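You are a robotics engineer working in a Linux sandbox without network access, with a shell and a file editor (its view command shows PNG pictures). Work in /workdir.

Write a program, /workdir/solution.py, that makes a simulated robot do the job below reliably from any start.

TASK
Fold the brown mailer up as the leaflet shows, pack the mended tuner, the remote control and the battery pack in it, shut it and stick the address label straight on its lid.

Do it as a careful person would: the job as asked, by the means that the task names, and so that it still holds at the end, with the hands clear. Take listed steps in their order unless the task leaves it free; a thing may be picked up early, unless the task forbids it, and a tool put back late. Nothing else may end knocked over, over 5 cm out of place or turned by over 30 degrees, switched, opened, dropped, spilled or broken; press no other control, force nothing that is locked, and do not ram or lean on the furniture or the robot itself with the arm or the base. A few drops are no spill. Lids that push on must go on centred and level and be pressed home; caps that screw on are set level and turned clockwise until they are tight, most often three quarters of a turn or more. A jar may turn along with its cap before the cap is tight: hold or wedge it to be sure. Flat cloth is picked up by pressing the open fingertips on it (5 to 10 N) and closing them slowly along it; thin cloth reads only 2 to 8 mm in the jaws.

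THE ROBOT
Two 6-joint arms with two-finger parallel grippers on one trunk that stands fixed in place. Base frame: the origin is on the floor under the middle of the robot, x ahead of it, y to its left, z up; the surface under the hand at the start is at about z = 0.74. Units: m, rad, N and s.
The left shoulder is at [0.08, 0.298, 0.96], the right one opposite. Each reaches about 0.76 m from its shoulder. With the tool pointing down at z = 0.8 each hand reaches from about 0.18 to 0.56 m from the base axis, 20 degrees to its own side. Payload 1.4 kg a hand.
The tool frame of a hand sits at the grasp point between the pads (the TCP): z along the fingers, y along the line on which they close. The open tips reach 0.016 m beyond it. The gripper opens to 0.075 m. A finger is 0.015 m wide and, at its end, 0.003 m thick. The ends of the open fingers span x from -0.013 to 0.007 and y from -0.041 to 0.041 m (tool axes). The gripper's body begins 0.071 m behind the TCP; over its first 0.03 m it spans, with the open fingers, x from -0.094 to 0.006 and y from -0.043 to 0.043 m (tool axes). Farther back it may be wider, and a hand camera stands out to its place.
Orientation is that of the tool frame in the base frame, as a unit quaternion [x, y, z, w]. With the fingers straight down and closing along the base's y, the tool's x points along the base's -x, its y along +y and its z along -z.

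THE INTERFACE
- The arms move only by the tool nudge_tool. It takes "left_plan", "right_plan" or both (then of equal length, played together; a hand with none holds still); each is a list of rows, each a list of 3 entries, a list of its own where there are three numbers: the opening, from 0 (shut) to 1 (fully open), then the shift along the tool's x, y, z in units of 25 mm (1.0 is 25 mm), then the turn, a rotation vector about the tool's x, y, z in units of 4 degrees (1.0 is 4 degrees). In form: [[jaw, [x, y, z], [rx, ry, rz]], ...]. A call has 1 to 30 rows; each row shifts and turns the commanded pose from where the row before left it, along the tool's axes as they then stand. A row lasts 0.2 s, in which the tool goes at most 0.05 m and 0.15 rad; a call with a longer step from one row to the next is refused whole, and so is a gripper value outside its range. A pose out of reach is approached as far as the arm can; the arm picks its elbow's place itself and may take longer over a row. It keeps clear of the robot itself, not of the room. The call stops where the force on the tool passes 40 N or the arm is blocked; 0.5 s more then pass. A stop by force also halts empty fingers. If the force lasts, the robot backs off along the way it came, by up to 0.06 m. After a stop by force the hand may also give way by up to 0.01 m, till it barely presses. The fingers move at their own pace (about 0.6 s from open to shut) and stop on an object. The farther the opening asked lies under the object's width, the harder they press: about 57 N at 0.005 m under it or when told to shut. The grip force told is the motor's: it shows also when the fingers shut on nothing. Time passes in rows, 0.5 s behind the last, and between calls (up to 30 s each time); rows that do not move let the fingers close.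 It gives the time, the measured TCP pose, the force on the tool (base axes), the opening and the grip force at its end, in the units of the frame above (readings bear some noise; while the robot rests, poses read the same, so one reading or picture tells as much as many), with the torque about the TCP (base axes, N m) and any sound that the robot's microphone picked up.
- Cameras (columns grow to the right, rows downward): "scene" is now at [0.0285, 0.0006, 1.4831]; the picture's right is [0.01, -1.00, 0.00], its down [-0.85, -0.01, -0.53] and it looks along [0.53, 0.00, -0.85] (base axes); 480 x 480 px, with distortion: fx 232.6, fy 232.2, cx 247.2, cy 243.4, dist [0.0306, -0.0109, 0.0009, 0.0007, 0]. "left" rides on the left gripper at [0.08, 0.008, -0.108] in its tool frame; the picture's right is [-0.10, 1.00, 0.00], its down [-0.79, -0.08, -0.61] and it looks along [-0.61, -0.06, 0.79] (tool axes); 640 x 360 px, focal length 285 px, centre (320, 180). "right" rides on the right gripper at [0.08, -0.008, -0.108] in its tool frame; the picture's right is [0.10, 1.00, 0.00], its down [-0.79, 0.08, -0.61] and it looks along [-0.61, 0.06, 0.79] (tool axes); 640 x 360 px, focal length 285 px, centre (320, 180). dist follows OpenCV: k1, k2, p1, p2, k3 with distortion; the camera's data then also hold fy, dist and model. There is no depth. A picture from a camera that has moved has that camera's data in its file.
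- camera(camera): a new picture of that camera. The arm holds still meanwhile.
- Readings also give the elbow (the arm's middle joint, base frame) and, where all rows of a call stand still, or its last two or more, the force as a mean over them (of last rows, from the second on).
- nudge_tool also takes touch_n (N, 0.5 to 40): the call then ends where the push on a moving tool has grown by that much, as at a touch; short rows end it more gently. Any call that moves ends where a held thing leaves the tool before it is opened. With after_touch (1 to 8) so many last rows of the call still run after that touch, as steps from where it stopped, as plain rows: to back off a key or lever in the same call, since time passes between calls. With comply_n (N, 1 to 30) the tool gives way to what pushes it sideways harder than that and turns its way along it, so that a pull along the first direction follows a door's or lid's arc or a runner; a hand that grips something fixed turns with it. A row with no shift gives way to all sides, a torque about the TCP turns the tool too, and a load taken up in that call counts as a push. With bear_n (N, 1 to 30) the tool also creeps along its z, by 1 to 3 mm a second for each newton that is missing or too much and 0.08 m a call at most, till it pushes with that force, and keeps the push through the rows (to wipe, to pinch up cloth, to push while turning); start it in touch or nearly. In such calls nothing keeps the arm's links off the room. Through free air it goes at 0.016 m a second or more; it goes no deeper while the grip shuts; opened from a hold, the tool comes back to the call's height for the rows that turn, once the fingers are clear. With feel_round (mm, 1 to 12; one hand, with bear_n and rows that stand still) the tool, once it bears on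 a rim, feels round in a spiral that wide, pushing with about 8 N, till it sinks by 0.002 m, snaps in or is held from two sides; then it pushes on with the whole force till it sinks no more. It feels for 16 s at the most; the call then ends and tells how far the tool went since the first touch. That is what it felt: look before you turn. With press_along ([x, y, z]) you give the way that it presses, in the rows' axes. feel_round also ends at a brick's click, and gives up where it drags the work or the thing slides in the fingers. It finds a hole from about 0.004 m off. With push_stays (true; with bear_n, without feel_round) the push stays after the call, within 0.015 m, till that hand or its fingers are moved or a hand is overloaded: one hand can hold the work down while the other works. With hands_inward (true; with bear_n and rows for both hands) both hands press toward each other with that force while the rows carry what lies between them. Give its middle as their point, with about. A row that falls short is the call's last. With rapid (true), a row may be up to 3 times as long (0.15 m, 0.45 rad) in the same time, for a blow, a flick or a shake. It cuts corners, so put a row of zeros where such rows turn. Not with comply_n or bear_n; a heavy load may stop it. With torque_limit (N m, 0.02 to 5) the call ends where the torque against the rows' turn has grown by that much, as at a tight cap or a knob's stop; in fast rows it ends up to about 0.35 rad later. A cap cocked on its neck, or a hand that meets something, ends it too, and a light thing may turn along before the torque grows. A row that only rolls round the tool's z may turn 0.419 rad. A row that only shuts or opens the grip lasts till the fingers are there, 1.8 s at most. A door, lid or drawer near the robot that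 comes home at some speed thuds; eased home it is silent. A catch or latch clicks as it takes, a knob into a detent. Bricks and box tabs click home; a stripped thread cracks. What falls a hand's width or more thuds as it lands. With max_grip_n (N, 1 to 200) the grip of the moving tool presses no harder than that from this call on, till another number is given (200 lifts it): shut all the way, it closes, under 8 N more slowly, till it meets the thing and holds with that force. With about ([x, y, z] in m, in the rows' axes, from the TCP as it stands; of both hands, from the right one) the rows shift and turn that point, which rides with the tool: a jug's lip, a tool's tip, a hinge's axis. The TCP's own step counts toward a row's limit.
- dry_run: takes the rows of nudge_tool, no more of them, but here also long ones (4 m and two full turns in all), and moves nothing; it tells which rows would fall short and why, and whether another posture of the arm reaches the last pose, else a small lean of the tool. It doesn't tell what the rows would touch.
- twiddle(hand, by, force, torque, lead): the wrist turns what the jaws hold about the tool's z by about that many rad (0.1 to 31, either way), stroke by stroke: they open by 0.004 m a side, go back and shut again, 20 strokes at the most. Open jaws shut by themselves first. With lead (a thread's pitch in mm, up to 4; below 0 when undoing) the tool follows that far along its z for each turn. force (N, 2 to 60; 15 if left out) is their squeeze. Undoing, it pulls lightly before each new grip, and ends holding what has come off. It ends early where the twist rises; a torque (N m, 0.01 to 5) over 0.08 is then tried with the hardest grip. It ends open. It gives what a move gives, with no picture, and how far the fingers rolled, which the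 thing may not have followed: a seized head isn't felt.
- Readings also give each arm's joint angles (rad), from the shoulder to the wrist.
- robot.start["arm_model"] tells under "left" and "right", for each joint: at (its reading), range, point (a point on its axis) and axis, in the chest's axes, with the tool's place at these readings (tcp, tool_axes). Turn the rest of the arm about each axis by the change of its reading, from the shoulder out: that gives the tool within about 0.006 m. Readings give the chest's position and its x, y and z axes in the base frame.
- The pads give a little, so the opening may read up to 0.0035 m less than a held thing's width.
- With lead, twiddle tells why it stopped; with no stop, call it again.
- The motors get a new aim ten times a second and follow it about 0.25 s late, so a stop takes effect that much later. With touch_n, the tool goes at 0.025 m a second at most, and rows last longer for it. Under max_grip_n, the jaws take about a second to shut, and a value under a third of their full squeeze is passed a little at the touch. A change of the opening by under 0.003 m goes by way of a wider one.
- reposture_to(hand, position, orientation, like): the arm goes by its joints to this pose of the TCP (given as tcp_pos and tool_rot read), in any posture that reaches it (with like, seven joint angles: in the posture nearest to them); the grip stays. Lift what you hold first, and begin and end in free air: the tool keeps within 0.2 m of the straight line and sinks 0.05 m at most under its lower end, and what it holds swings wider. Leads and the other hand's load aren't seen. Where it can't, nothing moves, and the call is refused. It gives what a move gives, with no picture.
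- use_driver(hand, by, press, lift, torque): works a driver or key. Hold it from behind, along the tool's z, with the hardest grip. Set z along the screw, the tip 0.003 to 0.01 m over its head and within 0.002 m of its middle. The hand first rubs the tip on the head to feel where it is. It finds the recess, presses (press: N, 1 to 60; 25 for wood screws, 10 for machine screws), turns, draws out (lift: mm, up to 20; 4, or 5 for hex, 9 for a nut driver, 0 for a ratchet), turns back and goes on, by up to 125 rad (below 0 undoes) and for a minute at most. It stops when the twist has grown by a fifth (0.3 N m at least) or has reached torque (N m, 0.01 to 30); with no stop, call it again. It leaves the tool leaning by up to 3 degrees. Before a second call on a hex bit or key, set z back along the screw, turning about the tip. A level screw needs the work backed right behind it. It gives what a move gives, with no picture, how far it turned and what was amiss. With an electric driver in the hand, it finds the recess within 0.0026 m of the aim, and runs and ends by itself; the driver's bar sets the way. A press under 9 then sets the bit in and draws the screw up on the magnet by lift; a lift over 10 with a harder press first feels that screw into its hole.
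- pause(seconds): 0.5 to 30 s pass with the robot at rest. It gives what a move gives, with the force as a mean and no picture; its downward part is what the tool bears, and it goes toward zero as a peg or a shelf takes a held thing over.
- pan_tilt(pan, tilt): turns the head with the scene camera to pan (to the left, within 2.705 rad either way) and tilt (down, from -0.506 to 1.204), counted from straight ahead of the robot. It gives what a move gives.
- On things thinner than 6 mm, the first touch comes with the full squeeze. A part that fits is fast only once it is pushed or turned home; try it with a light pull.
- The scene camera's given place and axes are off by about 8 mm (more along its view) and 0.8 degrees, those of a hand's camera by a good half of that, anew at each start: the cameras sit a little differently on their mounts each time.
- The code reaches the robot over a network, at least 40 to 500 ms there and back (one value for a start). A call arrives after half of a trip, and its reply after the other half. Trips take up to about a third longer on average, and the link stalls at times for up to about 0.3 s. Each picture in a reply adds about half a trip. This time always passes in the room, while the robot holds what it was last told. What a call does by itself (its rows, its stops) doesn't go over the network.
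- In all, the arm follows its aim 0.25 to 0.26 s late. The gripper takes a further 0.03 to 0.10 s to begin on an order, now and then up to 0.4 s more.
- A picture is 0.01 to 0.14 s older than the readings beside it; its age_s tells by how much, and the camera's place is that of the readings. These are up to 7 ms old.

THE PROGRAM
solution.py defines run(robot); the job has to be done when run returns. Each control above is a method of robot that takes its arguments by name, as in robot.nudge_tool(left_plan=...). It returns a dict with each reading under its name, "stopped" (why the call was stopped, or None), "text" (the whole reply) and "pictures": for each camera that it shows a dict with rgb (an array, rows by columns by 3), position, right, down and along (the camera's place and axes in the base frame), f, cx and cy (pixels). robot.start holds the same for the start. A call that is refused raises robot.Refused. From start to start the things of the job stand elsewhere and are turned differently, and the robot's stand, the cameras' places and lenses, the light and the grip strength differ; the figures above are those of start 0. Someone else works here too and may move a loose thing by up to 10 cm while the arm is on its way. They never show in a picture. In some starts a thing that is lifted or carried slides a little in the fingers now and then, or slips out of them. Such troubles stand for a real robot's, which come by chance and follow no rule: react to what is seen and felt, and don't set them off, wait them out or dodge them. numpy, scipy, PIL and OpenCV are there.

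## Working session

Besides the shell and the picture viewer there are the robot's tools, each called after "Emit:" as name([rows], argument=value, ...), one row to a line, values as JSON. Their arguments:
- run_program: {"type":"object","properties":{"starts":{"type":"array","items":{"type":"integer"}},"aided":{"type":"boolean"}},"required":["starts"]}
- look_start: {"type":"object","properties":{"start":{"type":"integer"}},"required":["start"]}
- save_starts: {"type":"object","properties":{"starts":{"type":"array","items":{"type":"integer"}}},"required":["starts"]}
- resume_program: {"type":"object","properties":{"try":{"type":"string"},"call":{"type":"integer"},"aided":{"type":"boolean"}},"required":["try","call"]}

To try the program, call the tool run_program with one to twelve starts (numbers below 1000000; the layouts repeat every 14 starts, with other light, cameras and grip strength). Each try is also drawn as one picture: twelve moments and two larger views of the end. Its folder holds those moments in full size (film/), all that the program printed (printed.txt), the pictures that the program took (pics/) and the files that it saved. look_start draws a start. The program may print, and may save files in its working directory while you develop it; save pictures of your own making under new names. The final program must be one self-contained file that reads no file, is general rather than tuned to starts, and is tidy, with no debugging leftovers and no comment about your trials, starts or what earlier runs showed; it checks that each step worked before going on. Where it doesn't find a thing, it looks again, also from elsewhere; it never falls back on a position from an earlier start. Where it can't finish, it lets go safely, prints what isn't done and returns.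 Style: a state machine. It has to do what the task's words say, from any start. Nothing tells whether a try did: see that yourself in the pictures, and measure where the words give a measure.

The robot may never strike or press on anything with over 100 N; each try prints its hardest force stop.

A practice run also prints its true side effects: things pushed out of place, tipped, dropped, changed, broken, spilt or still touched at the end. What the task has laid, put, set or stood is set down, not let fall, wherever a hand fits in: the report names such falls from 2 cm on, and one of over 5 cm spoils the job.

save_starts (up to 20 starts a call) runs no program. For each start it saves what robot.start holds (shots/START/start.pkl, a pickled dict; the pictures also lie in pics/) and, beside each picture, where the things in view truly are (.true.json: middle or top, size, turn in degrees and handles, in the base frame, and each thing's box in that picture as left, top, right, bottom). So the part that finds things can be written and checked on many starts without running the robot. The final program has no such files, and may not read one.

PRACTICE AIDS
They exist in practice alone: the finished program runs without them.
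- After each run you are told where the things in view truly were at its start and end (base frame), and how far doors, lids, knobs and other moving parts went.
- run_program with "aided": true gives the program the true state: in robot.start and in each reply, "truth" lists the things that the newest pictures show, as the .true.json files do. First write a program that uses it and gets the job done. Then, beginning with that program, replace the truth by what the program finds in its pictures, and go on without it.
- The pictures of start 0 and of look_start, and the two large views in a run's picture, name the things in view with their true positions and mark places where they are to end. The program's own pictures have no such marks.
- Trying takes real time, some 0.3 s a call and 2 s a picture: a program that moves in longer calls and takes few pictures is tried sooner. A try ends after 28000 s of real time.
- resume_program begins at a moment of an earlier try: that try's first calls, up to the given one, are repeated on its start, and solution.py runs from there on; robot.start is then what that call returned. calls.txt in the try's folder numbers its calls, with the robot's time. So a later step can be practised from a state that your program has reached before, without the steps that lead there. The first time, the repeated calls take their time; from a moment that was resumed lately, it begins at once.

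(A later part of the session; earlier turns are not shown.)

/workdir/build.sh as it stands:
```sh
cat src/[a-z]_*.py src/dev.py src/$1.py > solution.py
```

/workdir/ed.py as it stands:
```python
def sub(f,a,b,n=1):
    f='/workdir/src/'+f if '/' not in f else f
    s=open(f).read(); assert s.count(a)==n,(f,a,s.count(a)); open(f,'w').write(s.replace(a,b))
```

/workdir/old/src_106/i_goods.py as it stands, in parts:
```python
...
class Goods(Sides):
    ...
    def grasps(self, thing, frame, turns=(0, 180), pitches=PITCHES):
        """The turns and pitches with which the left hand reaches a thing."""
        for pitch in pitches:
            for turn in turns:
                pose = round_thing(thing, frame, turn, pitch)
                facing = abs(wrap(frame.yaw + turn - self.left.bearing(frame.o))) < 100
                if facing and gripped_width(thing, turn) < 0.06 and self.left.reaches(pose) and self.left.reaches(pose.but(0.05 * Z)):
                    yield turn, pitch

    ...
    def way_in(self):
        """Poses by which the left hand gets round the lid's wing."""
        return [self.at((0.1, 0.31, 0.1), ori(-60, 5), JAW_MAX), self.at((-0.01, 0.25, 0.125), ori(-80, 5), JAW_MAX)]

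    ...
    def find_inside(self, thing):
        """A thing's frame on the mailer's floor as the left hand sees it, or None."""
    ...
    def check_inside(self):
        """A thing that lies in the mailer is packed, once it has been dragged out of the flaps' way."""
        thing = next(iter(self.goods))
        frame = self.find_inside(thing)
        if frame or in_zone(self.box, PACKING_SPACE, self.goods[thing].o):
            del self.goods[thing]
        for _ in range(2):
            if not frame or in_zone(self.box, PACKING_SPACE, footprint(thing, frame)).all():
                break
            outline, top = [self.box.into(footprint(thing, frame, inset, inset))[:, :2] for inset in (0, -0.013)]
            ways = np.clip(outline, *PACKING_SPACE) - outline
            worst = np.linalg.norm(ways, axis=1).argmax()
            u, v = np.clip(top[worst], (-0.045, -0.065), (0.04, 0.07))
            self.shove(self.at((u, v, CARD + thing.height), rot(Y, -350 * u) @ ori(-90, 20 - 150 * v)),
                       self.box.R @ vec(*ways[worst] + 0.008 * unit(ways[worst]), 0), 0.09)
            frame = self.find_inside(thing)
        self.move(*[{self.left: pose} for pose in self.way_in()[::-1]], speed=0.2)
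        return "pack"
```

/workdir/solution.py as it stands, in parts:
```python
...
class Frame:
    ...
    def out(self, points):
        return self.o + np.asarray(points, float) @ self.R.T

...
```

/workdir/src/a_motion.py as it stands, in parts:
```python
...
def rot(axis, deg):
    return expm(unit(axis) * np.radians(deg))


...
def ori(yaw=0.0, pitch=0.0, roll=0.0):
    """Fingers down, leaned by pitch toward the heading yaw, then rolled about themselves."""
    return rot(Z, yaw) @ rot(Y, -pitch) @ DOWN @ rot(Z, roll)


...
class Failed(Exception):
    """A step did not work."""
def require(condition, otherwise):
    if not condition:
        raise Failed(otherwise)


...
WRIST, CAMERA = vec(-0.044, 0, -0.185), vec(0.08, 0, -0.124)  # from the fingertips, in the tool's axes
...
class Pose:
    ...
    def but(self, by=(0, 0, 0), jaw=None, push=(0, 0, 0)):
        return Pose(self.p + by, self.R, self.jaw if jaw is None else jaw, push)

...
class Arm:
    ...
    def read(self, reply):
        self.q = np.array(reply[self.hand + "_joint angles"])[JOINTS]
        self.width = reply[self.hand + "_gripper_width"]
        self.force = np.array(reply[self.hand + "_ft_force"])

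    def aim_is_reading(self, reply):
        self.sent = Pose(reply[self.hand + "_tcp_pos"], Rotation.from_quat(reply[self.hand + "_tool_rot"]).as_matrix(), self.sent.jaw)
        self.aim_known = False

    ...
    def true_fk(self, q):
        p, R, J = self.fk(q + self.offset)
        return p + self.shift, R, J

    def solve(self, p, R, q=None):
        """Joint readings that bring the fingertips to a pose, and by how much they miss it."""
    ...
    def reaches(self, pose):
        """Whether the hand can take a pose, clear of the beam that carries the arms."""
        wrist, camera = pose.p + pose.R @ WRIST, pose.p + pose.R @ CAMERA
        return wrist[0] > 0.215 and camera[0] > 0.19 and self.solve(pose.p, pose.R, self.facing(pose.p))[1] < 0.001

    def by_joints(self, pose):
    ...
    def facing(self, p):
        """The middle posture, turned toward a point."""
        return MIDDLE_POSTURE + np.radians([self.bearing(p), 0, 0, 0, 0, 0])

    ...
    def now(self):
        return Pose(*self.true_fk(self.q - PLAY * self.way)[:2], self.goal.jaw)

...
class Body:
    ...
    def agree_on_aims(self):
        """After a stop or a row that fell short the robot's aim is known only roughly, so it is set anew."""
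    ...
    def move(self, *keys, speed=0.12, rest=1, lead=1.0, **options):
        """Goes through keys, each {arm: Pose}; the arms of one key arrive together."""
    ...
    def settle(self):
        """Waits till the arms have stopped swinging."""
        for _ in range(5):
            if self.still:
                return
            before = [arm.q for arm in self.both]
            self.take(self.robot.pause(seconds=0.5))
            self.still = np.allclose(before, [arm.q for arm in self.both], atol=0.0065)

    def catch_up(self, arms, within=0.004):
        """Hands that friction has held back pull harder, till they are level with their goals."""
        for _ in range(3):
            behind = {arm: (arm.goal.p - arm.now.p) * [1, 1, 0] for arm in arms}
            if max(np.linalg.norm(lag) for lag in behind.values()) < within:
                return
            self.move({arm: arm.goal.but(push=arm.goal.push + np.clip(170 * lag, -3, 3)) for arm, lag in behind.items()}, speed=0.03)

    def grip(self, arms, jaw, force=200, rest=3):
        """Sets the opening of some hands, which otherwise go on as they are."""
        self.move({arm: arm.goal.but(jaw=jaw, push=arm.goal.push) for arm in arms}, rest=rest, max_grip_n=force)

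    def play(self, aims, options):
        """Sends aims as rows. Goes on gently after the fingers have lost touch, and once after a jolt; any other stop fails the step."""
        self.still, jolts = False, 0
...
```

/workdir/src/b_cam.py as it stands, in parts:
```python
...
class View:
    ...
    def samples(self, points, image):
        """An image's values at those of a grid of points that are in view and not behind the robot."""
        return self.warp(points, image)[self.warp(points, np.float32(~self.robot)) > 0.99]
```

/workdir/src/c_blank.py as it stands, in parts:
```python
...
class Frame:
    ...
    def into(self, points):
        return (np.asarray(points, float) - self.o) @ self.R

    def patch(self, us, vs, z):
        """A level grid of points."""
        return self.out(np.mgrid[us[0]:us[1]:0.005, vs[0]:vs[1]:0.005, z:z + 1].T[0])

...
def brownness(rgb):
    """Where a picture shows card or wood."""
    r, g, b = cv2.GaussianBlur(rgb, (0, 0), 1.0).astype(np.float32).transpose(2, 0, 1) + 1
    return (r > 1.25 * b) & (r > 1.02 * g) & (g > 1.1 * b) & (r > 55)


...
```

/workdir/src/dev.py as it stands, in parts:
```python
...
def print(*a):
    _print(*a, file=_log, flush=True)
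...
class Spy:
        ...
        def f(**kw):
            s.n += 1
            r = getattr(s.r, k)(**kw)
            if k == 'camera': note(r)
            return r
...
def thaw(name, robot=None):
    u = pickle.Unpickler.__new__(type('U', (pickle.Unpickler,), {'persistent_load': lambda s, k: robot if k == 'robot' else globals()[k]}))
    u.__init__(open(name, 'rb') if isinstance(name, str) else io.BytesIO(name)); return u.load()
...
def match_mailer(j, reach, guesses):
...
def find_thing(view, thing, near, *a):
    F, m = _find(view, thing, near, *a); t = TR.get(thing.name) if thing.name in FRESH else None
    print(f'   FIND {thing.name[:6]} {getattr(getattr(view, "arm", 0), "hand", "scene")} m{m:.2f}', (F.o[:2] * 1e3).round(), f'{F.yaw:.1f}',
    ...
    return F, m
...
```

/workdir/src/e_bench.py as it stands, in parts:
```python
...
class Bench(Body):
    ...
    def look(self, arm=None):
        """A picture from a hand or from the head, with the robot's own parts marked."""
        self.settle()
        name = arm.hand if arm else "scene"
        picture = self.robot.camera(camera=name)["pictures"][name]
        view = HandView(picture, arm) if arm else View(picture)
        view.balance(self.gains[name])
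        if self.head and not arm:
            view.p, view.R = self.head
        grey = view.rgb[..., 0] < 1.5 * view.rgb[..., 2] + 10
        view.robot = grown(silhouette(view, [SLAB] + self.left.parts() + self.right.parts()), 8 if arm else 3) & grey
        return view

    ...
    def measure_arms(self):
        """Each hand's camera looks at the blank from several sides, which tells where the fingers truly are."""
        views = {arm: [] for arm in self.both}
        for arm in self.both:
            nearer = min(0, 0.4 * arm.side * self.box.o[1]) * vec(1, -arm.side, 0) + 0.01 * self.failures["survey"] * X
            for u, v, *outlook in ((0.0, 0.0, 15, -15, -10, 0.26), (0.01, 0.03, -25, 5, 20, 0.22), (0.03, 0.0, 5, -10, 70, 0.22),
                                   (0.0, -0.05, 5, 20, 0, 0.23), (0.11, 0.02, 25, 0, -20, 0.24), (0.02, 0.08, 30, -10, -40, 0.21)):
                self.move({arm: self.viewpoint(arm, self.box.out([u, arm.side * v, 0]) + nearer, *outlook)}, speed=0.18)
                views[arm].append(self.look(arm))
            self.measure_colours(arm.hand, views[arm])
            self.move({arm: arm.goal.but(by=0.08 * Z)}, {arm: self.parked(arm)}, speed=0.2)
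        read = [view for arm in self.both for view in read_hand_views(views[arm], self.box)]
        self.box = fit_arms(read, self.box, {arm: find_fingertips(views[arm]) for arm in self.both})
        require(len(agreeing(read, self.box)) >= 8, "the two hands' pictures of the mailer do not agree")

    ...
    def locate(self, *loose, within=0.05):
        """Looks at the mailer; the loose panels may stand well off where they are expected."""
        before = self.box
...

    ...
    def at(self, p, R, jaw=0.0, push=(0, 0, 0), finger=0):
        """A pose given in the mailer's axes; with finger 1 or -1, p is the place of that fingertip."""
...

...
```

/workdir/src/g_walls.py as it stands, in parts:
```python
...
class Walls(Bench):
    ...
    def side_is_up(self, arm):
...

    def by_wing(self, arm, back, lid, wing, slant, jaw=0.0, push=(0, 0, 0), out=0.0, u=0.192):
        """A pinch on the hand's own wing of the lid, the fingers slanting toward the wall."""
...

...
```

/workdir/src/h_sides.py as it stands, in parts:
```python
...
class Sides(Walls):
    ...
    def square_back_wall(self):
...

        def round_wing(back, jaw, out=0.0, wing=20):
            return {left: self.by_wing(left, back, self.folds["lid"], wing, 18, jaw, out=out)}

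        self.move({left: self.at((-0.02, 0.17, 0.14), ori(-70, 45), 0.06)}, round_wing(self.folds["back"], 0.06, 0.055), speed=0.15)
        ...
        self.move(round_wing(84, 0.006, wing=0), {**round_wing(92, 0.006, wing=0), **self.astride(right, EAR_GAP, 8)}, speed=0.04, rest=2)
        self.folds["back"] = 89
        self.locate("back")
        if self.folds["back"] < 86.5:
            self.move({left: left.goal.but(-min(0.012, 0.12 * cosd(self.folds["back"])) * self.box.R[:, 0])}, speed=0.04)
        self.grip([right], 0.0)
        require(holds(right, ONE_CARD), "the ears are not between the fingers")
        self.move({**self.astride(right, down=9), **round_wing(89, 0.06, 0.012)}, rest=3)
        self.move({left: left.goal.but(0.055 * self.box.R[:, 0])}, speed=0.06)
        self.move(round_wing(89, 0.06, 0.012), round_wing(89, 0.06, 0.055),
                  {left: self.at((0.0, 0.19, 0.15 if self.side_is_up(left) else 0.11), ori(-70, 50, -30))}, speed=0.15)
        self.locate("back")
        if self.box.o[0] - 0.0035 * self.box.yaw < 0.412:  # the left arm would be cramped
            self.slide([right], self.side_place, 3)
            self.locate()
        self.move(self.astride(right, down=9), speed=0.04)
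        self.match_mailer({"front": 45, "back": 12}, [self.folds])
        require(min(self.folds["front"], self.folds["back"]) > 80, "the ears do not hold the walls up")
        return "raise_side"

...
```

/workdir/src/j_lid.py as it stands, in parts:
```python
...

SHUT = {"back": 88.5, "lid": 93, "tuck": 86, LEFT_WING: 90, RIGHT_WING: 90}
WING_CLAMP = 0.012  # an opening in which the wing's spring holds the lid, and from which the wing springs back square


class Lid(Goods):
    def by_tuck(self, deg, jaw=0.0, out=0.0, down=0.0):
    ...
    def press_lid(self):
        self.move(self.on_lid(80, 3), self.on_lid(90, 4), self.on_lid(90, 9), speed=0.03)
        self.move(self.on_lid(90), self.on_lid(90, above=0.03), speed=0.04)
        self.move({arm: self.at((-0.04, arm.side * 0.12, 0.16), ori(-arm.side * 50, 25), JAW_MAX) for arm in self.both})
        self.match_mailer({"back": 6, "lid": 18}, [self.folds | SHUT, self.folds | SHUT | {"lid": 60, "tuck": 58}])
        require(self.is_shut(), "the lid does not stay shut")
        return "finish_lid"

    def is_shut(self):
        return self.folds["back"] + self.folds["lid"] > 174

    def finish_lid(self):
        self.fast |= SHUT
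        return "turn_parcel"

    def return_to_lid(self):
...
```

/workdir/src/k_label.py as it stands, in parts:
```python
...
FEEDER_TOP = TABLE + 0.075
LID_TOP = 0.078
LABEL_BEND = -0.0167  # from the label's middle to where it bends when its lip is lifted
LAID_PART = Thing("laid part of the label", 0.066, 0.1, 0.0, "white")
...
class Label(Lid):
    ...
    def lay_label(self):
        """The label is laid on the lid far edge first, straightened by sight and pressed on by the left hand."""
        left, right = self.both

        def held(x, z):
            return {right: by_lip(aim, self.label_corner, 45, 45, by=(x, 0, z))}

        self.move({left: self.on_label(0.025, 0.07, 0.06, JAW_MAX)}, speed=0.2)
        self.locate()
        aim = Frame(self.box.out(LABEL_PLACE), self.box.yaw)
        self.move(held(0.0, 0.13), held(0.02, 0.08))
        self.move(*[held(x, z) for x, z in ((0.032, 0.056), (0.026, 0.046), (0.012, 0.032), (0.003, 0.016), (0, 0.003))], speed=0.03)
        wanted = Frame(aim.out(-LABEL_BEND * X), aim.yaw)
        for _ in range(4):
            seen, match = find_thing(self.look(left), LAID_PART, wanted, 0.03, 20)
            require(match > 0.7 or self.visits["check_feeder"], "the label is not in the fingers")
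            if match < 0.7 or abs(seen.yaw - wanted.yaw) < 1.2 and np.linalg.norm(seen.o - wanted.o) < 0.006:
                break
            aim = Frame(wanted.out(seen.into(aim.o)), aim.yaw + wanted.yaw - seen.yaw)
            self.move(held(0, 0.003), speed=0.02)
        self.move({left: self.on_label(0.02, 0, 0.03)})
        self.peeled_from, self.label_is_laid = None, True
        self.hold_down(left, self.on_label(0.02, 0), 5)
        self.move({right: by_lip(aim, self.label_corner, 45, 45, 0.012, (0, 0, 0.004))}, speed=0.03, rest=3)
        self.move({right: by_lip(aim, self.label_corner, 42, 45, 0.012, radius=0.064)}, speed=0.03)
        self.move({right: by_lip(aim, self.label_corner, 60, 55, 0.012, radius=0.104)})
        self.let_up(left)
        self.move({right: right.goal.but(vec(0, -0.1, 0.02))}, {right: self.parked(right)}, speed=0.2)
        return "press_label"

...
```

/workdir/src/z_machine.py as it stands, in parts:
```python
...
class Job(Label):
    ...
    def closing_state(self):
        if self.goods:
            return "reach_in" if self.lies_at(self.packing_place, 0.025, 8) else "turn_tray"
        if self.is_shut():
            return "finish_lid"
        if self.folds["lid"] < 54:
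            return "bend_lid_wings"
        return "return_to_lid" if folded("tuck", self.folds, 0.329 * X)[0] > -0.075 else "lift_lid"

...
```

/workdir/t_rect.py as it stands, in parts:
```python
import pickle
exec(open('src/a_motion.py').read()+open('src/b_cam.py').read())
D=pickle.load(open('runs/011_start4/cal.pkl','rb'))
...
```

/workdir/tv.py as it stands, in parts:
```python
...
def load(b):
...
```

View /workdir/v/a.png

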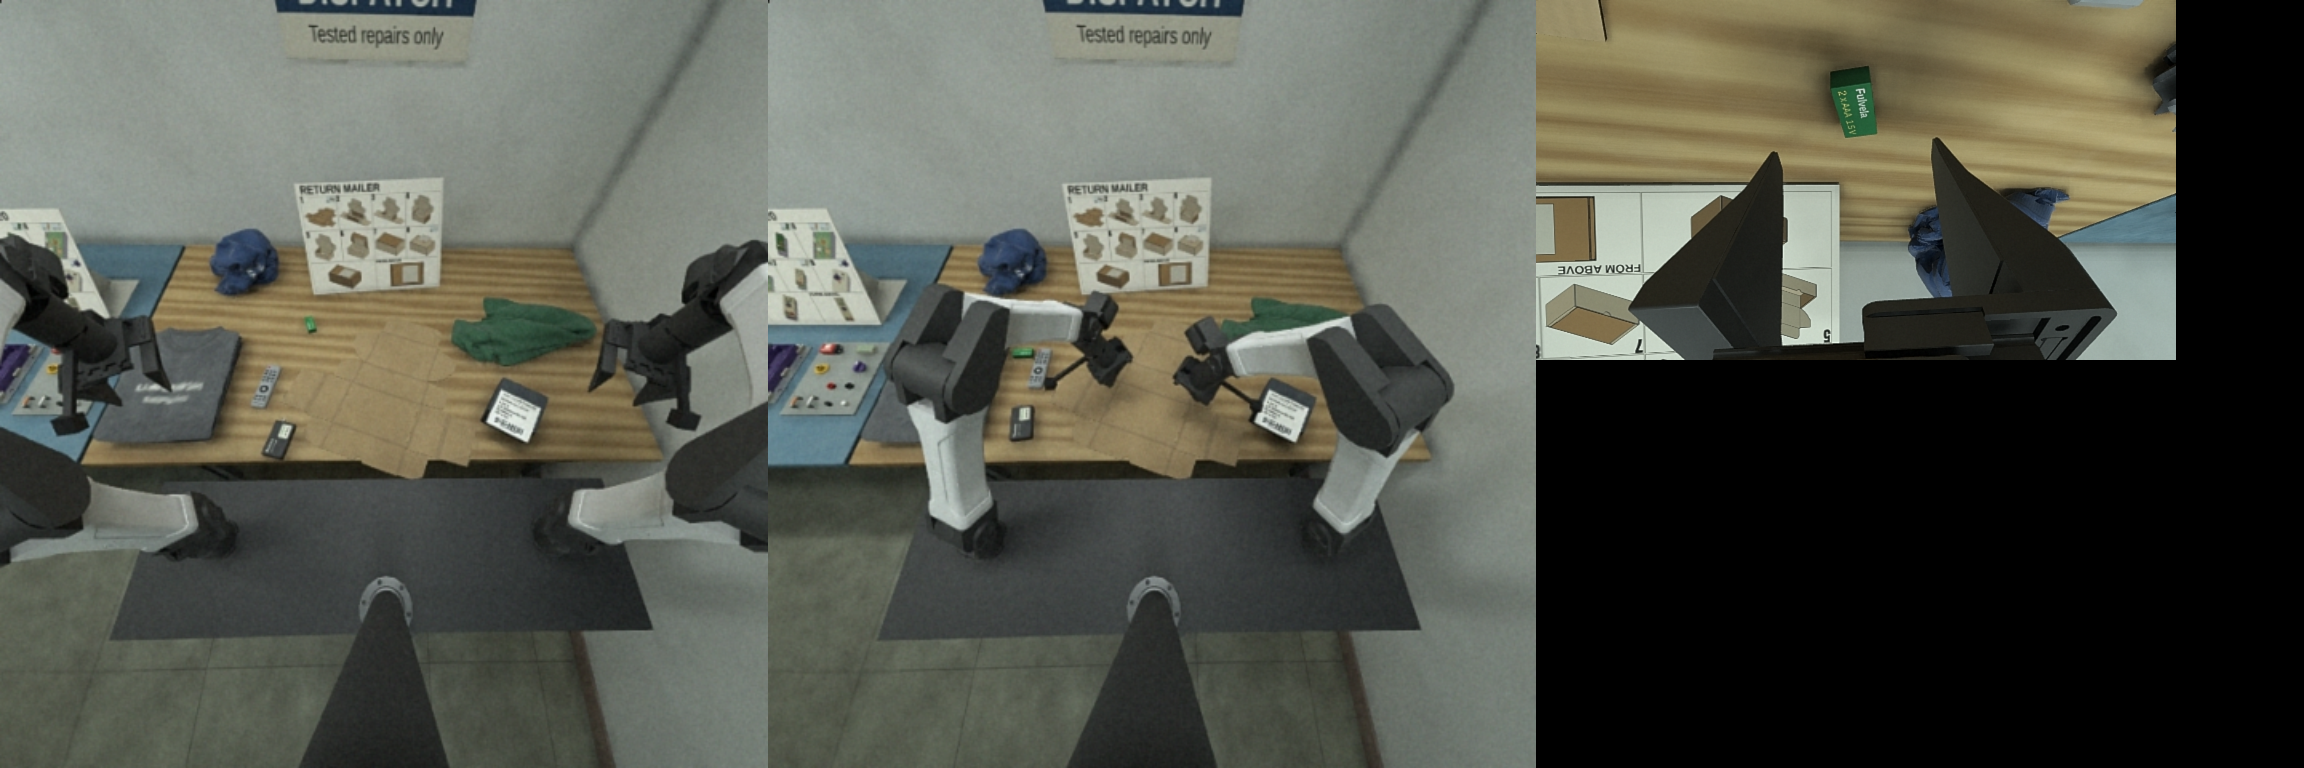

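```bash
cd /workdir; cat > elb.py <<'E'
"""elb.py RUN.. : calls with a nearly straight elbow"""
from lib import *
import glob,re
for d in [x for a in sys.argv[1:] for x in sorted(glob.glob(f'runs/{a}*'))]:
    try: L=open(d+'/log.txt').read()
    except: continue
    tags=dict(re.findall(r'^#(\d+) (\S+):',L,re.M)); f=open(d+'/cks.pkl','rb'); out=[]
    while f.peek(1):
        n,bb=pickle.load(f)
        try: j,tr,_=thaw(bb)
        except Exception as e: break
        for a in j.both:
            if np.degrees(a.q_goal[2])<36 and str(n) in tags:
                out.append(f"{tags[str(n)]}:{a.hand[0]}{np.degrees(a.q_goal[2]):.0f}/{np.degrees(a.q[2]):.0f},e{np.linalg.norm(a.now.p-a.goal.p)*1e3:.0f},F{np.linalg.norm(a.force):.0f}")
    if out: print(d[5:],' '.join(out))
E
python3 elb.py 105 106 102 | cut -c1-420
```

```text
105_start56 shove+3:l24/19,e1,F2 hold_down+1:l24/24,e8,F4 hold_down+2:l25/23,e10,F4 hold_down+3:l25/28,e8,F9 pick_up+7:l24/25,e2,F4 pick_up+8:l25/25,e3,F8 pick_up+9:l25/23,e2,F8 carry+1:l24/23,e15,F7 carry+1:l27/26,e5,F2 set_down+7:l27/27,e1,F3 find_inside+3:l35/33,e4,F6
105_start58 shove+3:l35/37,e7,F7 pick_up+7:l30/33,e14,F2 pick_up+8:l33/36,e6,F5 pick_up+9:l33/36,e5,F6 carry+1:l24/29,e7,F2
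105_start59 carry+1:l24/25,e1,F6 carry+1:l35/35,e12,F8 set_down+4:l36/37,e6,F11 set_down+5:l36/34,e6,F4 set_down+7:l24/24,e10,F6 carry+1:l34/35,e5,F11 set_down+7:l34/35,e4,F9
105_start61 measure_arms+7:r30/28,e4,F8 pick_up+7:l29/27,e4,F2 pick_up+8:l31/34,e6,F8 pick_up+9:l31/30,e2,F5 carry+1:l24/23,e13,F5 bend_wing+13:l30/28,e2,F11 bend_wing+25:l35/34,e8,F5 set_back_wall+25:l31/32,e6,F3 carry+1:l24/19,e4,F2 set_down+7:l24/25,e3,F2
105_start62 pick_up+7:l24/25,e8,F5 pick_up+8:l24/22,e4,F4 pick_up+9:l24/24,e4,F8 carry+1:l24/17,e2,F4 carry+1:l25/26,e5,F9 carry+1:l34/36,e7,F2 set_down+4:l34/35,e3,F7 set_down+5:l34/34,e4,F5 set_down+7:l25/22,e9,F3 raise_front_wall+24:r24/23,e20,F2 raise_front_wall+25:r24/22,e16,F6 raise_front_wall+26:r24/22,e18,F5 carry+1:l34/32,e2,F3
105_start63 carry+1:l36/37,e8,F8 set_down+7:l36/34,e3,F2 label_on_lid+3:l32/35,e8,F9 label_on_lid+3:l30/31,e4,F10
105_start64 square_back_wall+10:l24/28,e5,F7 pick_up+7:l32/32,e9,F2 pick_up+8:l35/36,e4,F8 pick_up+9:l35/35,e2,F3 carry+1:l24/25,e2,F2 carry+1:l29/28,e4,F9 set_down+7:l29/29,e3,F2 find_inside+3:l36/35,e2,F7
105_start65 release+14:l35/36,e2,F5 raise_front_wall+24:r33/34,e3,F9 raise_front_wall+25:r33/33,e3,F8 raise_front_wall+26:r33/33,e9,F7 carry+1:l34/32,e3,F6
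105_start66 carry+1:l24/23,e7,F6 carry+1:l32/32,e11,F9 set_down+4:l33/33,e3,F6 set_down+5:l33/32,e6,F3 set_down+7:l24/21,e35,F1 pick_up+7:l25/24,e22,F4 pick_up+8:l28/27,e7,F7 pick_up+9:l28/28,e4,F3 carry+1:l24/17,e5,F3 label_on_lid+3:l29/28,e2,F7 label_on_lid+3:l24/19,e4,F4
105_start68 bend_wing+13:l24/24,e9,F10 bend_wing+25:l29/27,e9,F7 set_back_wall+25:l31/27,e2,F2 square_back_wall+10:l24/25,e14,F2 pick_up+7:l34/34,e7,F3 pick_up+8:l35/37,e2,F6 pick_up+9:l35/35,e1,F9 carry+1:l26/25,e15,F5
105_start69 label_on_lid+3:l27/27,e2,F7
106_start57 pick_up+7:l29/33,e11,F7 pick_up+8:l32/30,e3,F7 pick_up+9:l32/32,e3,F5 carry+1:l24/30,e24,F39 carry+1:l24/36,e50,F8 carry+1:l31/39,e35,F13 set_down+4:l32/41,e37,F17 set_down+5:l32/42,e36,F12 set_down+7:l24/33,e18,F6 label_on_lid+3:l30/31,e4,F9 release+12:l30/29,e5,F2 release+14:l24/25,e15,F5 release+14:l24/23,e32,F5
106_start64 square_back_wall+10:l30/30,e6,F7 carry+1:l25/26,e5,F7 set_down+7:l25/28,e2,F7 release+14:l34/35,e8,F2 release+14:l32/33,e4,F6
106_start68 bend_wing+4:l34/32,e2,F9 hold_down+1:l34/31,e4,F5 hold_down+2:l34/31,e3,F4 hold_down+3:l34/31,e3,F3 bend_wing+13:l24/21,e47,F5 bend_wing+13:l25/26,e13,F13 bend_wing+25:l30/24,e6,F3 set_back_wall+25:l30/30,e6,F5 square_back_wall+7:l26/26,e12,F4 square_back_wall+10:l24/23,e4,F6 pick_up+7:l34/32,e4,F1 pick_up+8:l36/35,e1,F5 pick_up+9:l36/35,e2,F7 carry+1:l27/21,e8,F4
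106_start70 shove+3:l33/34,e3,F5 seek+8:l35/33,e4,F7 seek+8:l35/37,e7,F8 pick_up+7:l30/30,e15,F1 pick_up+8:l33/33,e7,F8 pick_up+9:l33/33,e1,F6 carry+1:l24/21,e6,F2 carry+1:l24/27,e5,F8 set_down+7:l24/19,e2,F4
106_start71 pick_up+7:l33/32,e8,F10 pick_up+8:l35/33,e2,F9 pick_up+9:l35/34,e2,F10 carry+1:l24/25,e40,F30 carry+1:l24/29,e27,F15 carry+1:l32/33,e30,F8 set_down+4:l33/35,e3,F8 set_down+5:l33/34,e2,F9 set_down+7:l24/29,e25,F20
106_start72 square_back_wall+10:l27/26,e1,F3 pick_up+7:l29/28,e10,F4 pick_up+8:l32/31,e3,F9 pick_up+9:l32/31,e3,F4 carry+1:l24/20,e3,F2 release+14:l31/32,e8,F1
106_start73 carry+1:l33/33,e9,F9 set_down+7:l33/32,e13,F4
106_start74 carry+1:l29/28,e19,F5 label_on_lid+3:l24/24,e1,F7
106_start75 pick_up+7:l35/35,e15,F6 pick_up+8:l36/36,e2,F4 pick_up+9:l36/36,e1,F4 carry+1:l29/27,e0,F2 bend_wing+13:l29/32,e6,F13 bend_wing+25:l34/34,e4,F8 set_back_wall+25:l31/32,e8,F8 carry+1:l24/25,e6,F1 set_down+7:l24/27,e9,F6
106_start76 pick_up+7:l28/30,e6,F8 pick_up+8:l31/33,e5,F11 pick_up+9:l31/32,e3,F6 carry+1:l24/25,e2,F2 raise_front_wall+24:r26/23,e17,F1 raise_front_wall+25:r26/25,e15,F6 raise_front_wall+26:r26/27,e18,F5 pick_up+7:l31/34,e19,F8 pick_up+8:l33/32,e3,F12 pick_up+9:l33/34,e2,F9 pick_up+14:l33/32,e2,F10 let_up+1:l24/27,e2,F3 seek+8:l24/25,e6,F3 seek+8:l24/22,e2,F6
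106_start81 pick_up+7:l24/21,e6,F4 pick_up+8:l26/27,e6,F6 pick_up+9:l26/26,e4,F8 carry+1:l24/22,e4,F6 square_back_wall+10:l24/24,e7,F7 carry+1:l28/28,e6,F9 set_down+7:l28/31,e2,F8
102_start43 carry+1:l34/35,e3,F3
102_start44 measure_arms+7:l33/33,e1,F7 pick_up+7:l28/30,e12,F4 pick_up+8:l31/30,e3,F9 pick_up+9:l31/32,e3,F5 carry+1:l24/24,e3,F3
102_start45 carry+1:l24/24,e3,F8 carry+1:l33/34,e11,F8 set_down+4:l34/34,e5,F7 set_down+5:l34/34,e3,F7 set_down+7:l24/25,e13,F4 label_on_lid+3:l25/26,e2,F7 label_on_lid+3:l24/25,e5,F8
102_start46 carry+1:l31/30,e12,F3 label_on_lid+3:l24/23,e3,F6
102_start47 measure_arms+7:r26/23,e6,F4 pick_up+7:l28/27,e18,F2 pick_up+8:l29/28,e4,F11 pick_up+9:l29/29,e3,F6 carry+1:l24/19,e14,F3 carry+1:l24/20,e14,F3 carry+1:l24/19,e5,F4 carry+1:l29/30,e9,F11 set_down+4:l29/31,e2,F8 set_down+5:l29/28,e3,F7 set_down+7:l24/21,e2,F3 release+12:l24/22,e5,F2 pick_up+7:l31/32,e6,F2 pick_up+8:l32/32,e2,F4 pick_up+9:l32/31,e1,F4 carry+1:l24/24,e7,F4 bend_wing+13:l28/28,e6,F10 bend_wing
102_start48 carry+1:l31/30,e6,F10 set_down+7:l31/31,e2,F2 pick_up+7:l24/25,e2,F1 pick_up+8:l27/28,e4,F9 pick_up+9:l27/26,e2,F8 carry+1:l24/20,e16,F4 set_back_wall+25:r34/34,e25,F7 set_back_wall+26:r34/31,e5,F7 set_back_wall+27:r34/32,e5,F7 raise_front_wall+24:r24/23,e13,F3 raise_front_wall+25:r24/23,e12,F6 raise_front_wall+26:r24/23,e13,F5
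102_start49 label_on_lid+3:l36/36,e6,F8
102_start51 carry+1:l36/35,e4,F3 carry+1:l33/31,e5,F2
102_start52 carry+1:l24/23,e8,F6 carry+1:l32/32,e12,F5 set_down+4:l33/32,e3,F6 set_down+5:l33/30,e11,F7 set_down+7:l24/20,e22,F3 pick_up+7:l28/30,e16,F9 pick_up+8:l30/29,e3,F8 pick_up+9:l30/31,e4,F6 carry+1:l24/25,e4,F3 bend_tuck+6:l35/35,e4,F7 bend_tuck+7:l35/35,e4,F8 label_on_lid+3:l32/26,e2,F8
102_start53 pick_up+7:l24/26,e4,F6 pick_up+8:l24/25,e3,F3 pick_up+9:l24/25,e3,F4 carry+1:l24/25,e2,F8 label_on_lid+3:l24/23,e10,F3
102_start55 carry+1:l26/24,e17,F4 set_down+7:l26/22,e7,F2
```

```bash
cd /workdir; cp -r src old/src_106b; cp old/src_105/j_lid.py src/j_lid.py; python3 - <<'E'
from ed import sub
# elbow margin for planning
sub('a_motion.py','''        """Whether the hand can take a pose, clear of the beam that carries the arms."""
        wrist, camera = pose.p + pose.R @ WRIST, pose.p + pose.R @ CAMERA
        return wrist[0] > 0.215 and camera[0] > 0.19 and self.solve(pose.p, pose.R, self.facing(pose.p))[1] < 0.001
''','''        """Whether the hand can take a pose with the elbow well bent, clear of the beam that carries the arms."""
        if (pose.p + pose.R @ WRIST)[0] < 0.215 or (pose.p + pose.R @ CAMERA)[0] < 0.19:
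            return False
        q, miss = self.solve(pose.p, pose.R, self.facing(pose.p))
        return miss < 0.001 and q[2] > 0.6
''')
sub('i_goods.py',"self.left.reaches(pose.but(0.05 * Z))","self.left.reaches(pose.but(0.06 * Z))")
# lid check
sub('j_lid.py','''        self.match_mailer({"back": 6, "lid": 18}, [self.folds | SHUT, self.folds | SHUT | {"lid": 60, "tuck": 58}])
        require(self.is_shut(), "the lid does not stay shut")
        return "finish_lid"

    def is_shut(self):
        return self.folds["back"] + self.folds["lid"] > 174

    def finish_lid(self):
        self.fast |= SHUT
        return "turn_parcel"
''','''        self.folds |= SHUT | AJAR
        views = self.match_mailer({"back": 6, "lid": 4}, [self.folds | SHUT])
        top = self.box.patch((-0.045, 0.045), (-0.08, 0.08), LID_TOP)
        if min(view.samples(top, np.float32(brownness(view.rgb))).mean() for view in views[:2]) < 0.93:
            self.folds |= AJAR
            raise Failed("the lid does not stay shut")
        self.fast |= SHUT
        return "turn_parcel"
''')
sub('j_lid.py','''RIGHT_WING: 90}

''','''RIGHT_WING: 90}
AJAR = {"lid": 59, "tuck": 32}
LID_TOP = 0.078

''')
sub('k_label.py','LID_TOP = 0.078\n','')
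sub('z_machine.py','''        if self.is_shut():
            return "finish_lid"
''','''        if "lid" in self.fast:
            return "turn_parcel"
''')
# label: no straightening
sub('k_label.py','''        wanted = Frame(aim.out(-LABEL_BEND * X), aim.yaw)
        for _ in range(4):
            seen, match = find_thing(self.look(left), LAID_PART, wanted, 0.03, 20)
            require(match > 0.7 or self.visits["check_feeder"], "the label is not in the fingers")
            if match < 0.7 or abs(seen.yaw - wanted.yaw) < 1.2 and np.linalg.norm(seen.o - wanted.o) < 0.006:
                break
            aim = Frame(wanted.out(seen.into(aim.o)), aim.yaw + wanted.yaw - seen.yaw)
            self.move(held(0, 0.003), speed=0.02)
''','''        match = find_thing(self.look(left), LAID_PART, Frame(aim.out(-LABEL_BEND * X), aim.yaw), 0.03, 20)[1]
        require(match > 0.7 or self.visits["check_feeder"], "the label is not in the fingers")
''')
sub('k_label.py','far edge first, straightened by sight and pressed on by the left hand.','far edge first, square with the mailer, and pressed on by the left hand.')
# lid lean
sub('h_sides.py','''        def round_wing(back, jaw, out=0.0, wing=20):
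            return {left: self.by_wing(left, back, self.folds["lid"], wing, 18, jaw, out=out)}
''','''        def round_wing(back, jaw, out=0.0, wing=20, u=0.192):
            return {left: self.by_wing(left, back, self.folds["lid"], wing, 18, jaw, out=out, u=u)}

        def push_lid_back(by, u):
            self.move({left: left.goal.but(by * self.box.R[:, 0])}, speed=0.06)
            self.move(round_wing(89, 0.06, 0.012, u=u), round_wing(89, 0.06, 0.055, u=u),
                      {left: self.at((0.0, 0.19, 0.15 if self.side_is_up(left) else 0.11), ori(-70, 50, -30))}, speed=0.15)
            self.locate("back")
''')
sub('h_sides.py','''        self.move({left: left.goal.but(0.055 * self.box.R[:, 0])}, speed=0.06)
        self.move(round_wing(89, 0.06, 0.012), round_wing(89, 0.06, 0.055),
                  {left: self.at((0.0, 0.19, 0.15 if self.side_is_up(left) else 0.11), ori(-70, 50, -30))}, speed=0.15)
        self.locate("back")
        if self.box.o''','''        push_lid_back(0.055, 0.192)
        for by in (0.06, 0.075):
            if self.folds["back"] + self.folds["lid"] > 88:
                self.move(round_wing(89, 0.06, 0.055, u=0.222), speed=0.15)
                self.move(round_wing(89, 0.06, 0.008, u=0.222), speed=0.08)
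                push_lid_back(by, 0.222)
        if self.box.o''')
# push the goods together
sub('i_goods.py','''            frame = self.find_inside(thing)
        self.move(*[{self.left: pose} for pose in self.way_in()[::-1]], speed=0.2)
        return "pack"
''','''            frame = self.find_inside(thing)
        if not self.goods:
            self.close_up()
        self.move(*[{self.left: pose} for pose in self.way_in()[::-1]], speed=0.2)
        return "pack"

    def close_up(self):
        """The shut fingers go down behind the front wall and push the goods back, which leaves room for the tuck flap."""
        def finger(u, z):
            return {self.left: self.at((u, 0, z), rot(Y, 12) @ ori(-90, 22))}

        self.move(finger(-0.033, 0.1), speed=0.15)
        self.move(finger(-0.05, 0.032), speed=0.08)
        self.move(finger(-0.055, 0.013), finger(-0.038, 0.013), speed=0.025)
        self.move(finger(-0.045, 0.03), finger(-0.03, 0.11), speed=0.1)
''')
E
grep -n "finish_lid\|is_shut" src/*.py | grep -v exp; cat > off.py <<'E'
from lib import *
import glob,re
for d in [x for a in sys.argv[1:] for x in sorted(glob.glob(f'runs/{a}*'))]:
    try: L=open(d+'/log.txt').read()
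    except: continue
    tags={int(a):b for a,b in re.findall(r'^#(\d+) (\S+):',L,re.M)}; f=open(d+'/cks.pkl','rb'); out=[]
    kinds={int(l.split()[0]):l.split()[-1] for l in open(d+'/calls.txt') if l[0].isdigit()}; tag=''
    while f.peek(1):
        n,bb=pickle.load(f); tag=tags.get(n,tag)
        if kinds.get(n)=='pause' and kinds.get(n+1)=='camera':
            j,tr,_=thaw(bb)
            for a in j.both:
                e=np.linalg.norm(a.now.p-a.true_fk(a.q_goal)[0]); free=not a.goal.push.any() and abs(a.width-a.goal.jaw)<0.0012
                if free and e>0.015: out.append(f"{tag}:{a.hand[0]}{e*1e3:.0f}")
    if out: print(d[5:],' '.join(out))
E
python3 off.py 105 106 | cut -c1-300
```

```text
105_start57 measure_arms+7:r15
105_start59 pick_up+3:l24
106_start57 drag+12:l32 drag+18:l28 drag+12:l32 drag+18:l25 bend_wing+4:l42 take_wing+2:l46
106_start64 lay_label+11:l22 lay_label+19:l30
106_start68 square_back_wall+7:l15
106_start71 bend_lid_wings+15:r18
106_start74 pick_up+3:l25
106_start77 retake_wing+12:l35
```

```bash
cd /workdir; python3 - <<'E'
from ed import sub
sub('a_motion.py','''            self.still = np.allclose(before, [arm.q for arm in self.both], atol=0.0065)
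''','''            self.still = np.allclose(before, [arm.q for arm in self.both], atol=0.0065)

    def regain_aims(self):
        """A jolt can shift the robot's aim untold, so an empty hand that rests far from its goal is sent there anew."""
        for arm in self.both:
            goal, off = arm.goal, np.linalg.norm(arm.now.p - arm.true_fk(arm.q_goal)[0])
            if off > 0.027 and not goal.push.any() and abs(arm.width - goal.jaw) < 0.0012:
                self.rest_here([arm])
                self.move({arm: goal}, speed=0.05)

    def rest_here(self, arms):
        for arm in arms:
            arm.aim_is_reading(self.reply)
            arm.q_goal, arm.goal = arm.q.copy(), arm.now
        self.agree_on_aims()
''')
sub('e_bench.py','''        self.settle()
        name = arm.hand''','''        if not self.still:
            self.settle()
            self.regain_aims()
            self.settle()
        name = arm.hand''')
sub('z_machine.py','''        for arm in self.both:
            arm.aim_is_reading(self.reply)
            arm.q_goal, arm.goal = arm.q.copy(), arm.now
        self.agree_on_aims()
''','''        self.rest_here(self.both)
''')
E
sed -n 30,200p mock.py; cat src/exp6[0-9].py | grep -n mock | head
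```

```text
        for i in range(n):
            for h in s.K:
                if not kw.get(h+'_plan'): continue
                j,d,w=kw[h+'_plan'][i]
                d=np.array(d)*0.025;w=np.radians(np.array(w)*4)
                assert np.linalg.norm(d)<=0.05 and np.linalg.norm(w)<=0.15 and 0<=j<=1
                p,R=s.c[h]; s.c[h]=(p+R@d,R@Rot.from_rotvec(w).as_matrix()); s.w[h]=j*0.075
                s.qc[h],e=s.K[h].ik(*s.c[h],s.qc[h],8)
                f=np.array([0.005,0.0165+0.016*np.sin(s.qc[h][1]),0.0175,0.015,0.0125,0.0125])
                s.q[h]=np.clip(s.q[h],s.qc[h]-f,s.qc[h]+f)
            for k,v in s.margins(kw,i==n-1).items(): worst[k]=min(v,worst.get(k,1))
        w=' '.join(f'{k}:{v*1000:.0f}' for k,v in worst.items() if v<(-0.012 if 'body' in k else 0.012 if k=='arms' else 0))
        if w: s.say('   !! margin',w)
        s.t+=0.2*n+0.9
        for h in s.K: s.q[h]=s.j.arms[h].q_goal.copy()
        return s.rep()
    def margins(s,kw,last):
        S={};o={};D=lambda a,b:np.linalg.norm(a[:,None]-b,axis=2).min()
        slab=lambda v:np.hypot(np.maximum(v[:,0]-0.15,0),np.maximum(np.maximum(v[:,2]-0.89,0.81-v[:,2]),0)).min()
        def sk(h,q):
            p,R,pts,_=s.K[h].fk(q,True)
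            return (np.vstack([np.linspace(pts[i],pts[i+1],12) for i in (2,3,4)]),np.linspace(pts[5],p,8),(p+R@[0.085,0,-0.119])[None])
        for h in s.K:
            S[h]=sk(h,s.qc[h]);o[h[0]+'body']=min(slab(S[h][0])-0.068,slab(S[h][2])-0.03)
        P=[(S['left'],S['right'])]+[(S[h],sk(k,s.j.arms[k].q_goal)) for h,k in (('left','right'),('right','left')) if kw.get(h+'_plan') and (last or not kw.get(k+'_plan'))]
        o['arms']=min(D(a[0],b[0]) for a,b in P)-0.1;o['hand-arm']=min(min(D(a[0],b[1]),D(a[1],b[0])) for a,b in P)-0.09;o['cam-arm']=min(min(D(a[0],b[2]),D(a[2],b[0])) for a,b in P)-0.06
        return o
    def pause(s,seconds): s.t+=seconds; return s.rep()
    def reposture_to(s,**k): return s.rep()
    def pan_tilt(s,**k): return s.rep()
    def camera(s,camera): return {'stopped':None,'text':'taken','truth':s.truth,'pictures':{camera:s.start['pictures'][camera]}}
def parked_view(g,j,n):
    import glob,cv2
    P=[sorted(glob.glob(d+'/pics/*_scene.png'))[1] for d in sorted(glob.glob('/workdir/runs/09*_start*')+glob.glob('/workdir/runs/1*_start*')) if int(d.split('start')[1])%14==n and len(glob.glob(d+'/pics/*_scene.png'))>1]
    p=P[-1] if P else f'/workdir/shots/{n}/pics/000_scene.png'
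    d=json.load(open(p[:-3]+'json'));d['rgb']=cv2.imread(p)[...,::-1].copy();v=g['View'](d);g['read_blank'](v,j.box);v.robot=j.look().robot;return v
def stubs(g):
    J=g['Job'];F=g['Frame']
    def true(T):
        t=g['TR'][T.name];return F([*t['centre'][:2],0.815 if T is g['LABEL'] else 0.74],t['yaw']+(0 if T is g['TUNER'] else 90))
    J.seek=lambda j,T,*a,**k:getattr(j,'goods',{}).get(T) or true(T)
    g['find_thing']=lambda v,T,near,*a:(near,2)
    J.find_inside=lambda j,T:F(j.box.out([*g['BERTHS'][T][:2],0.003]),j.box.yaw-90)
    J.on_feeder=lambda j,v,near:near
if __name__=='__main__':
    np.seterr(all="ignore")
    os.makedirs('/tmp/mock'+sys.argv[1],exist_ok=True); os.chdir('/tmp/mock'+sys.argv[1])
    m=Mock(int(sys.argv[1])); g={'__name__':'sol'}; exec(compile(open('/workdir/solution.py').read(),'/workdir/solution.py','exec'),g)
    def measure(j):
        t=g['TR']['brown mailer'];j.box=g['Frame']([*t['centre'][:2],.74],t['yaw']+90)
    g['Job'].measure_arms=measure; g['Job'].find_blank=lambda j:j.park(); g['Job'].measure_head=lambda j,v:parked_view(g,j,int(sys.argv[1])); g['Job'].settle=lambda j:0; stubs(g)
    m.say=g['print'];init=g['Body'].__init__
    def hook(j,r): m.j=j;init(j,r)
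    g['Body'].__init__=hook
    sys.path.insert(0,'/workdir');import clear
    LOW=[];OBS=clear.obstacles(int(sys.argv[1]))
    mv=g['Body'].move;aims=g['Arm'].aims;rec={}
    def aims2(a,poses,lead):
        q=a.q_goal
        for p in poses: q=a.solve(p.p,p.R,q)[0];rec.setdefault(a,[]).append((q,p.jaw))
        return aims(a,poses,lead)
    mv=g['_move']
    def move(j,*k,**o):
        rec.clear();r=mv(j,*k,**o);n=max(len(v) for v in rec.values());worst=(99,)
        for i in sorted(set(list(range(0,n,2))+[n-1])):
            st=[rec[a][i] if a in rec else (a.q_goal,a.goal.jaw) for a in j.arms.values()]
            if np.linalg.norm(np.subtract(*[a.fk(q)[0] for a,(q,w) in zip(j.arms.values(),st)]))>0.4: continue
            c=clear.near(*[{k:v[::2] for k,v in clear.armparts(a,q,w).items()} for a,(q,w) in zip(j.arms.values(),st)],0.012)
            if c: worst=min(worst,c[0]+(f'{i+1}/{n}',))
        if worst[0]<99: m.say('   !! hands',*worst)
        worst=(99,);O={**{k:v for k,v in OBS.items() if k in('feeder','table')},**{T.name[:6]:(clear.Frame(f.o+[0,0,0.008],f.yaw),np.array([T.length,T.width,0.018])/2) for T,f in getattr(j,'goods',{}).items() if f and g['STATE'] not in('pack','make_room','check_inside')}}
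        for a,v in rec.items():
            for i in sorted(set(list(range(0,n,3))+[n-1])):
                parts={k:p[::2] for k,p in clear.armparts(a,*v[i]).items()};c=clear.room(parts,O,0.008);P=np.vstack(list(parts.values()));LOW.append((g['STATE'],a.hand,P[P[:,2]<0.80]))
                if c: worst=min(worst,c[0]+(a.hand[0],f'{i+1}/{n}',))
        if worst[0]<99: m.say('   !! room',*worst)
        return r
    g['_move']=move;g['Arm'].aims=aims2
    if 'resume(robot' in open('/workdir/solution.py').read().split('def run(')[-1]: m.start['truth']=[]
    g['run'](m)
    pickle.dump((LOW,m.j.taken,m.j.fold_place.o),open('low.pkl','wb'));print('time',round(m.t),'calls',m.calls); out=[]
    for l in open('log.txt'):
        if l.startswith('PLAN'): print(l.strip())
        elif '!!' in l: out.append(l.strip()[3:80].replace('margin ',''))
        elif out: print(l.split(':')[0].strip()[:36],'<-','; '.join(out));out=[]
    if out: print('end <-','; '.join(out))
```

```bash
cd /workdir; python3 - <<'E'
s=open('mock.py').read()
s=s.replace("    J.on_feeder=lambda j,v,near:near\n","""    J.on_feeder=lambda j,v,near:near
    pl=J.press_lid
    def press_lid(j):
        try: pl(j)
        except ValueError: pass
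        j.fast|=g['SHUT']; j.folds|=g['SHUT']; return 'turn_parcel'
    J.press_lid=press_lid
""")
open('mock.py','w').write(s)
E
bash build.sh exp60; time (for n in 0 1 2 3 4 5 6; do python3 mock.py $n > /tmp/m$n.txt 2>&1; done & for n in 7 8 9 10 11 12 13; do python3 mock.py $n > /tmp/m$n.txt 2>&1; done; wait); for n in $(seq 0 13); do echo "== $n $(grep -h '^time' /tmp/m$n.txt) $(grep '^## done' /tmp/mock$n/log.txt | cut -c30-150)"; grep -h 'PLAN [a-z]\|close_up\|push_lid\|Error\|shove' /tmp/m$n.txt | cut -c1-170; done
```

```text
Still running in the background as job /tmp/bash_jobs.1000/21f71caed618 (pid 21217).
```

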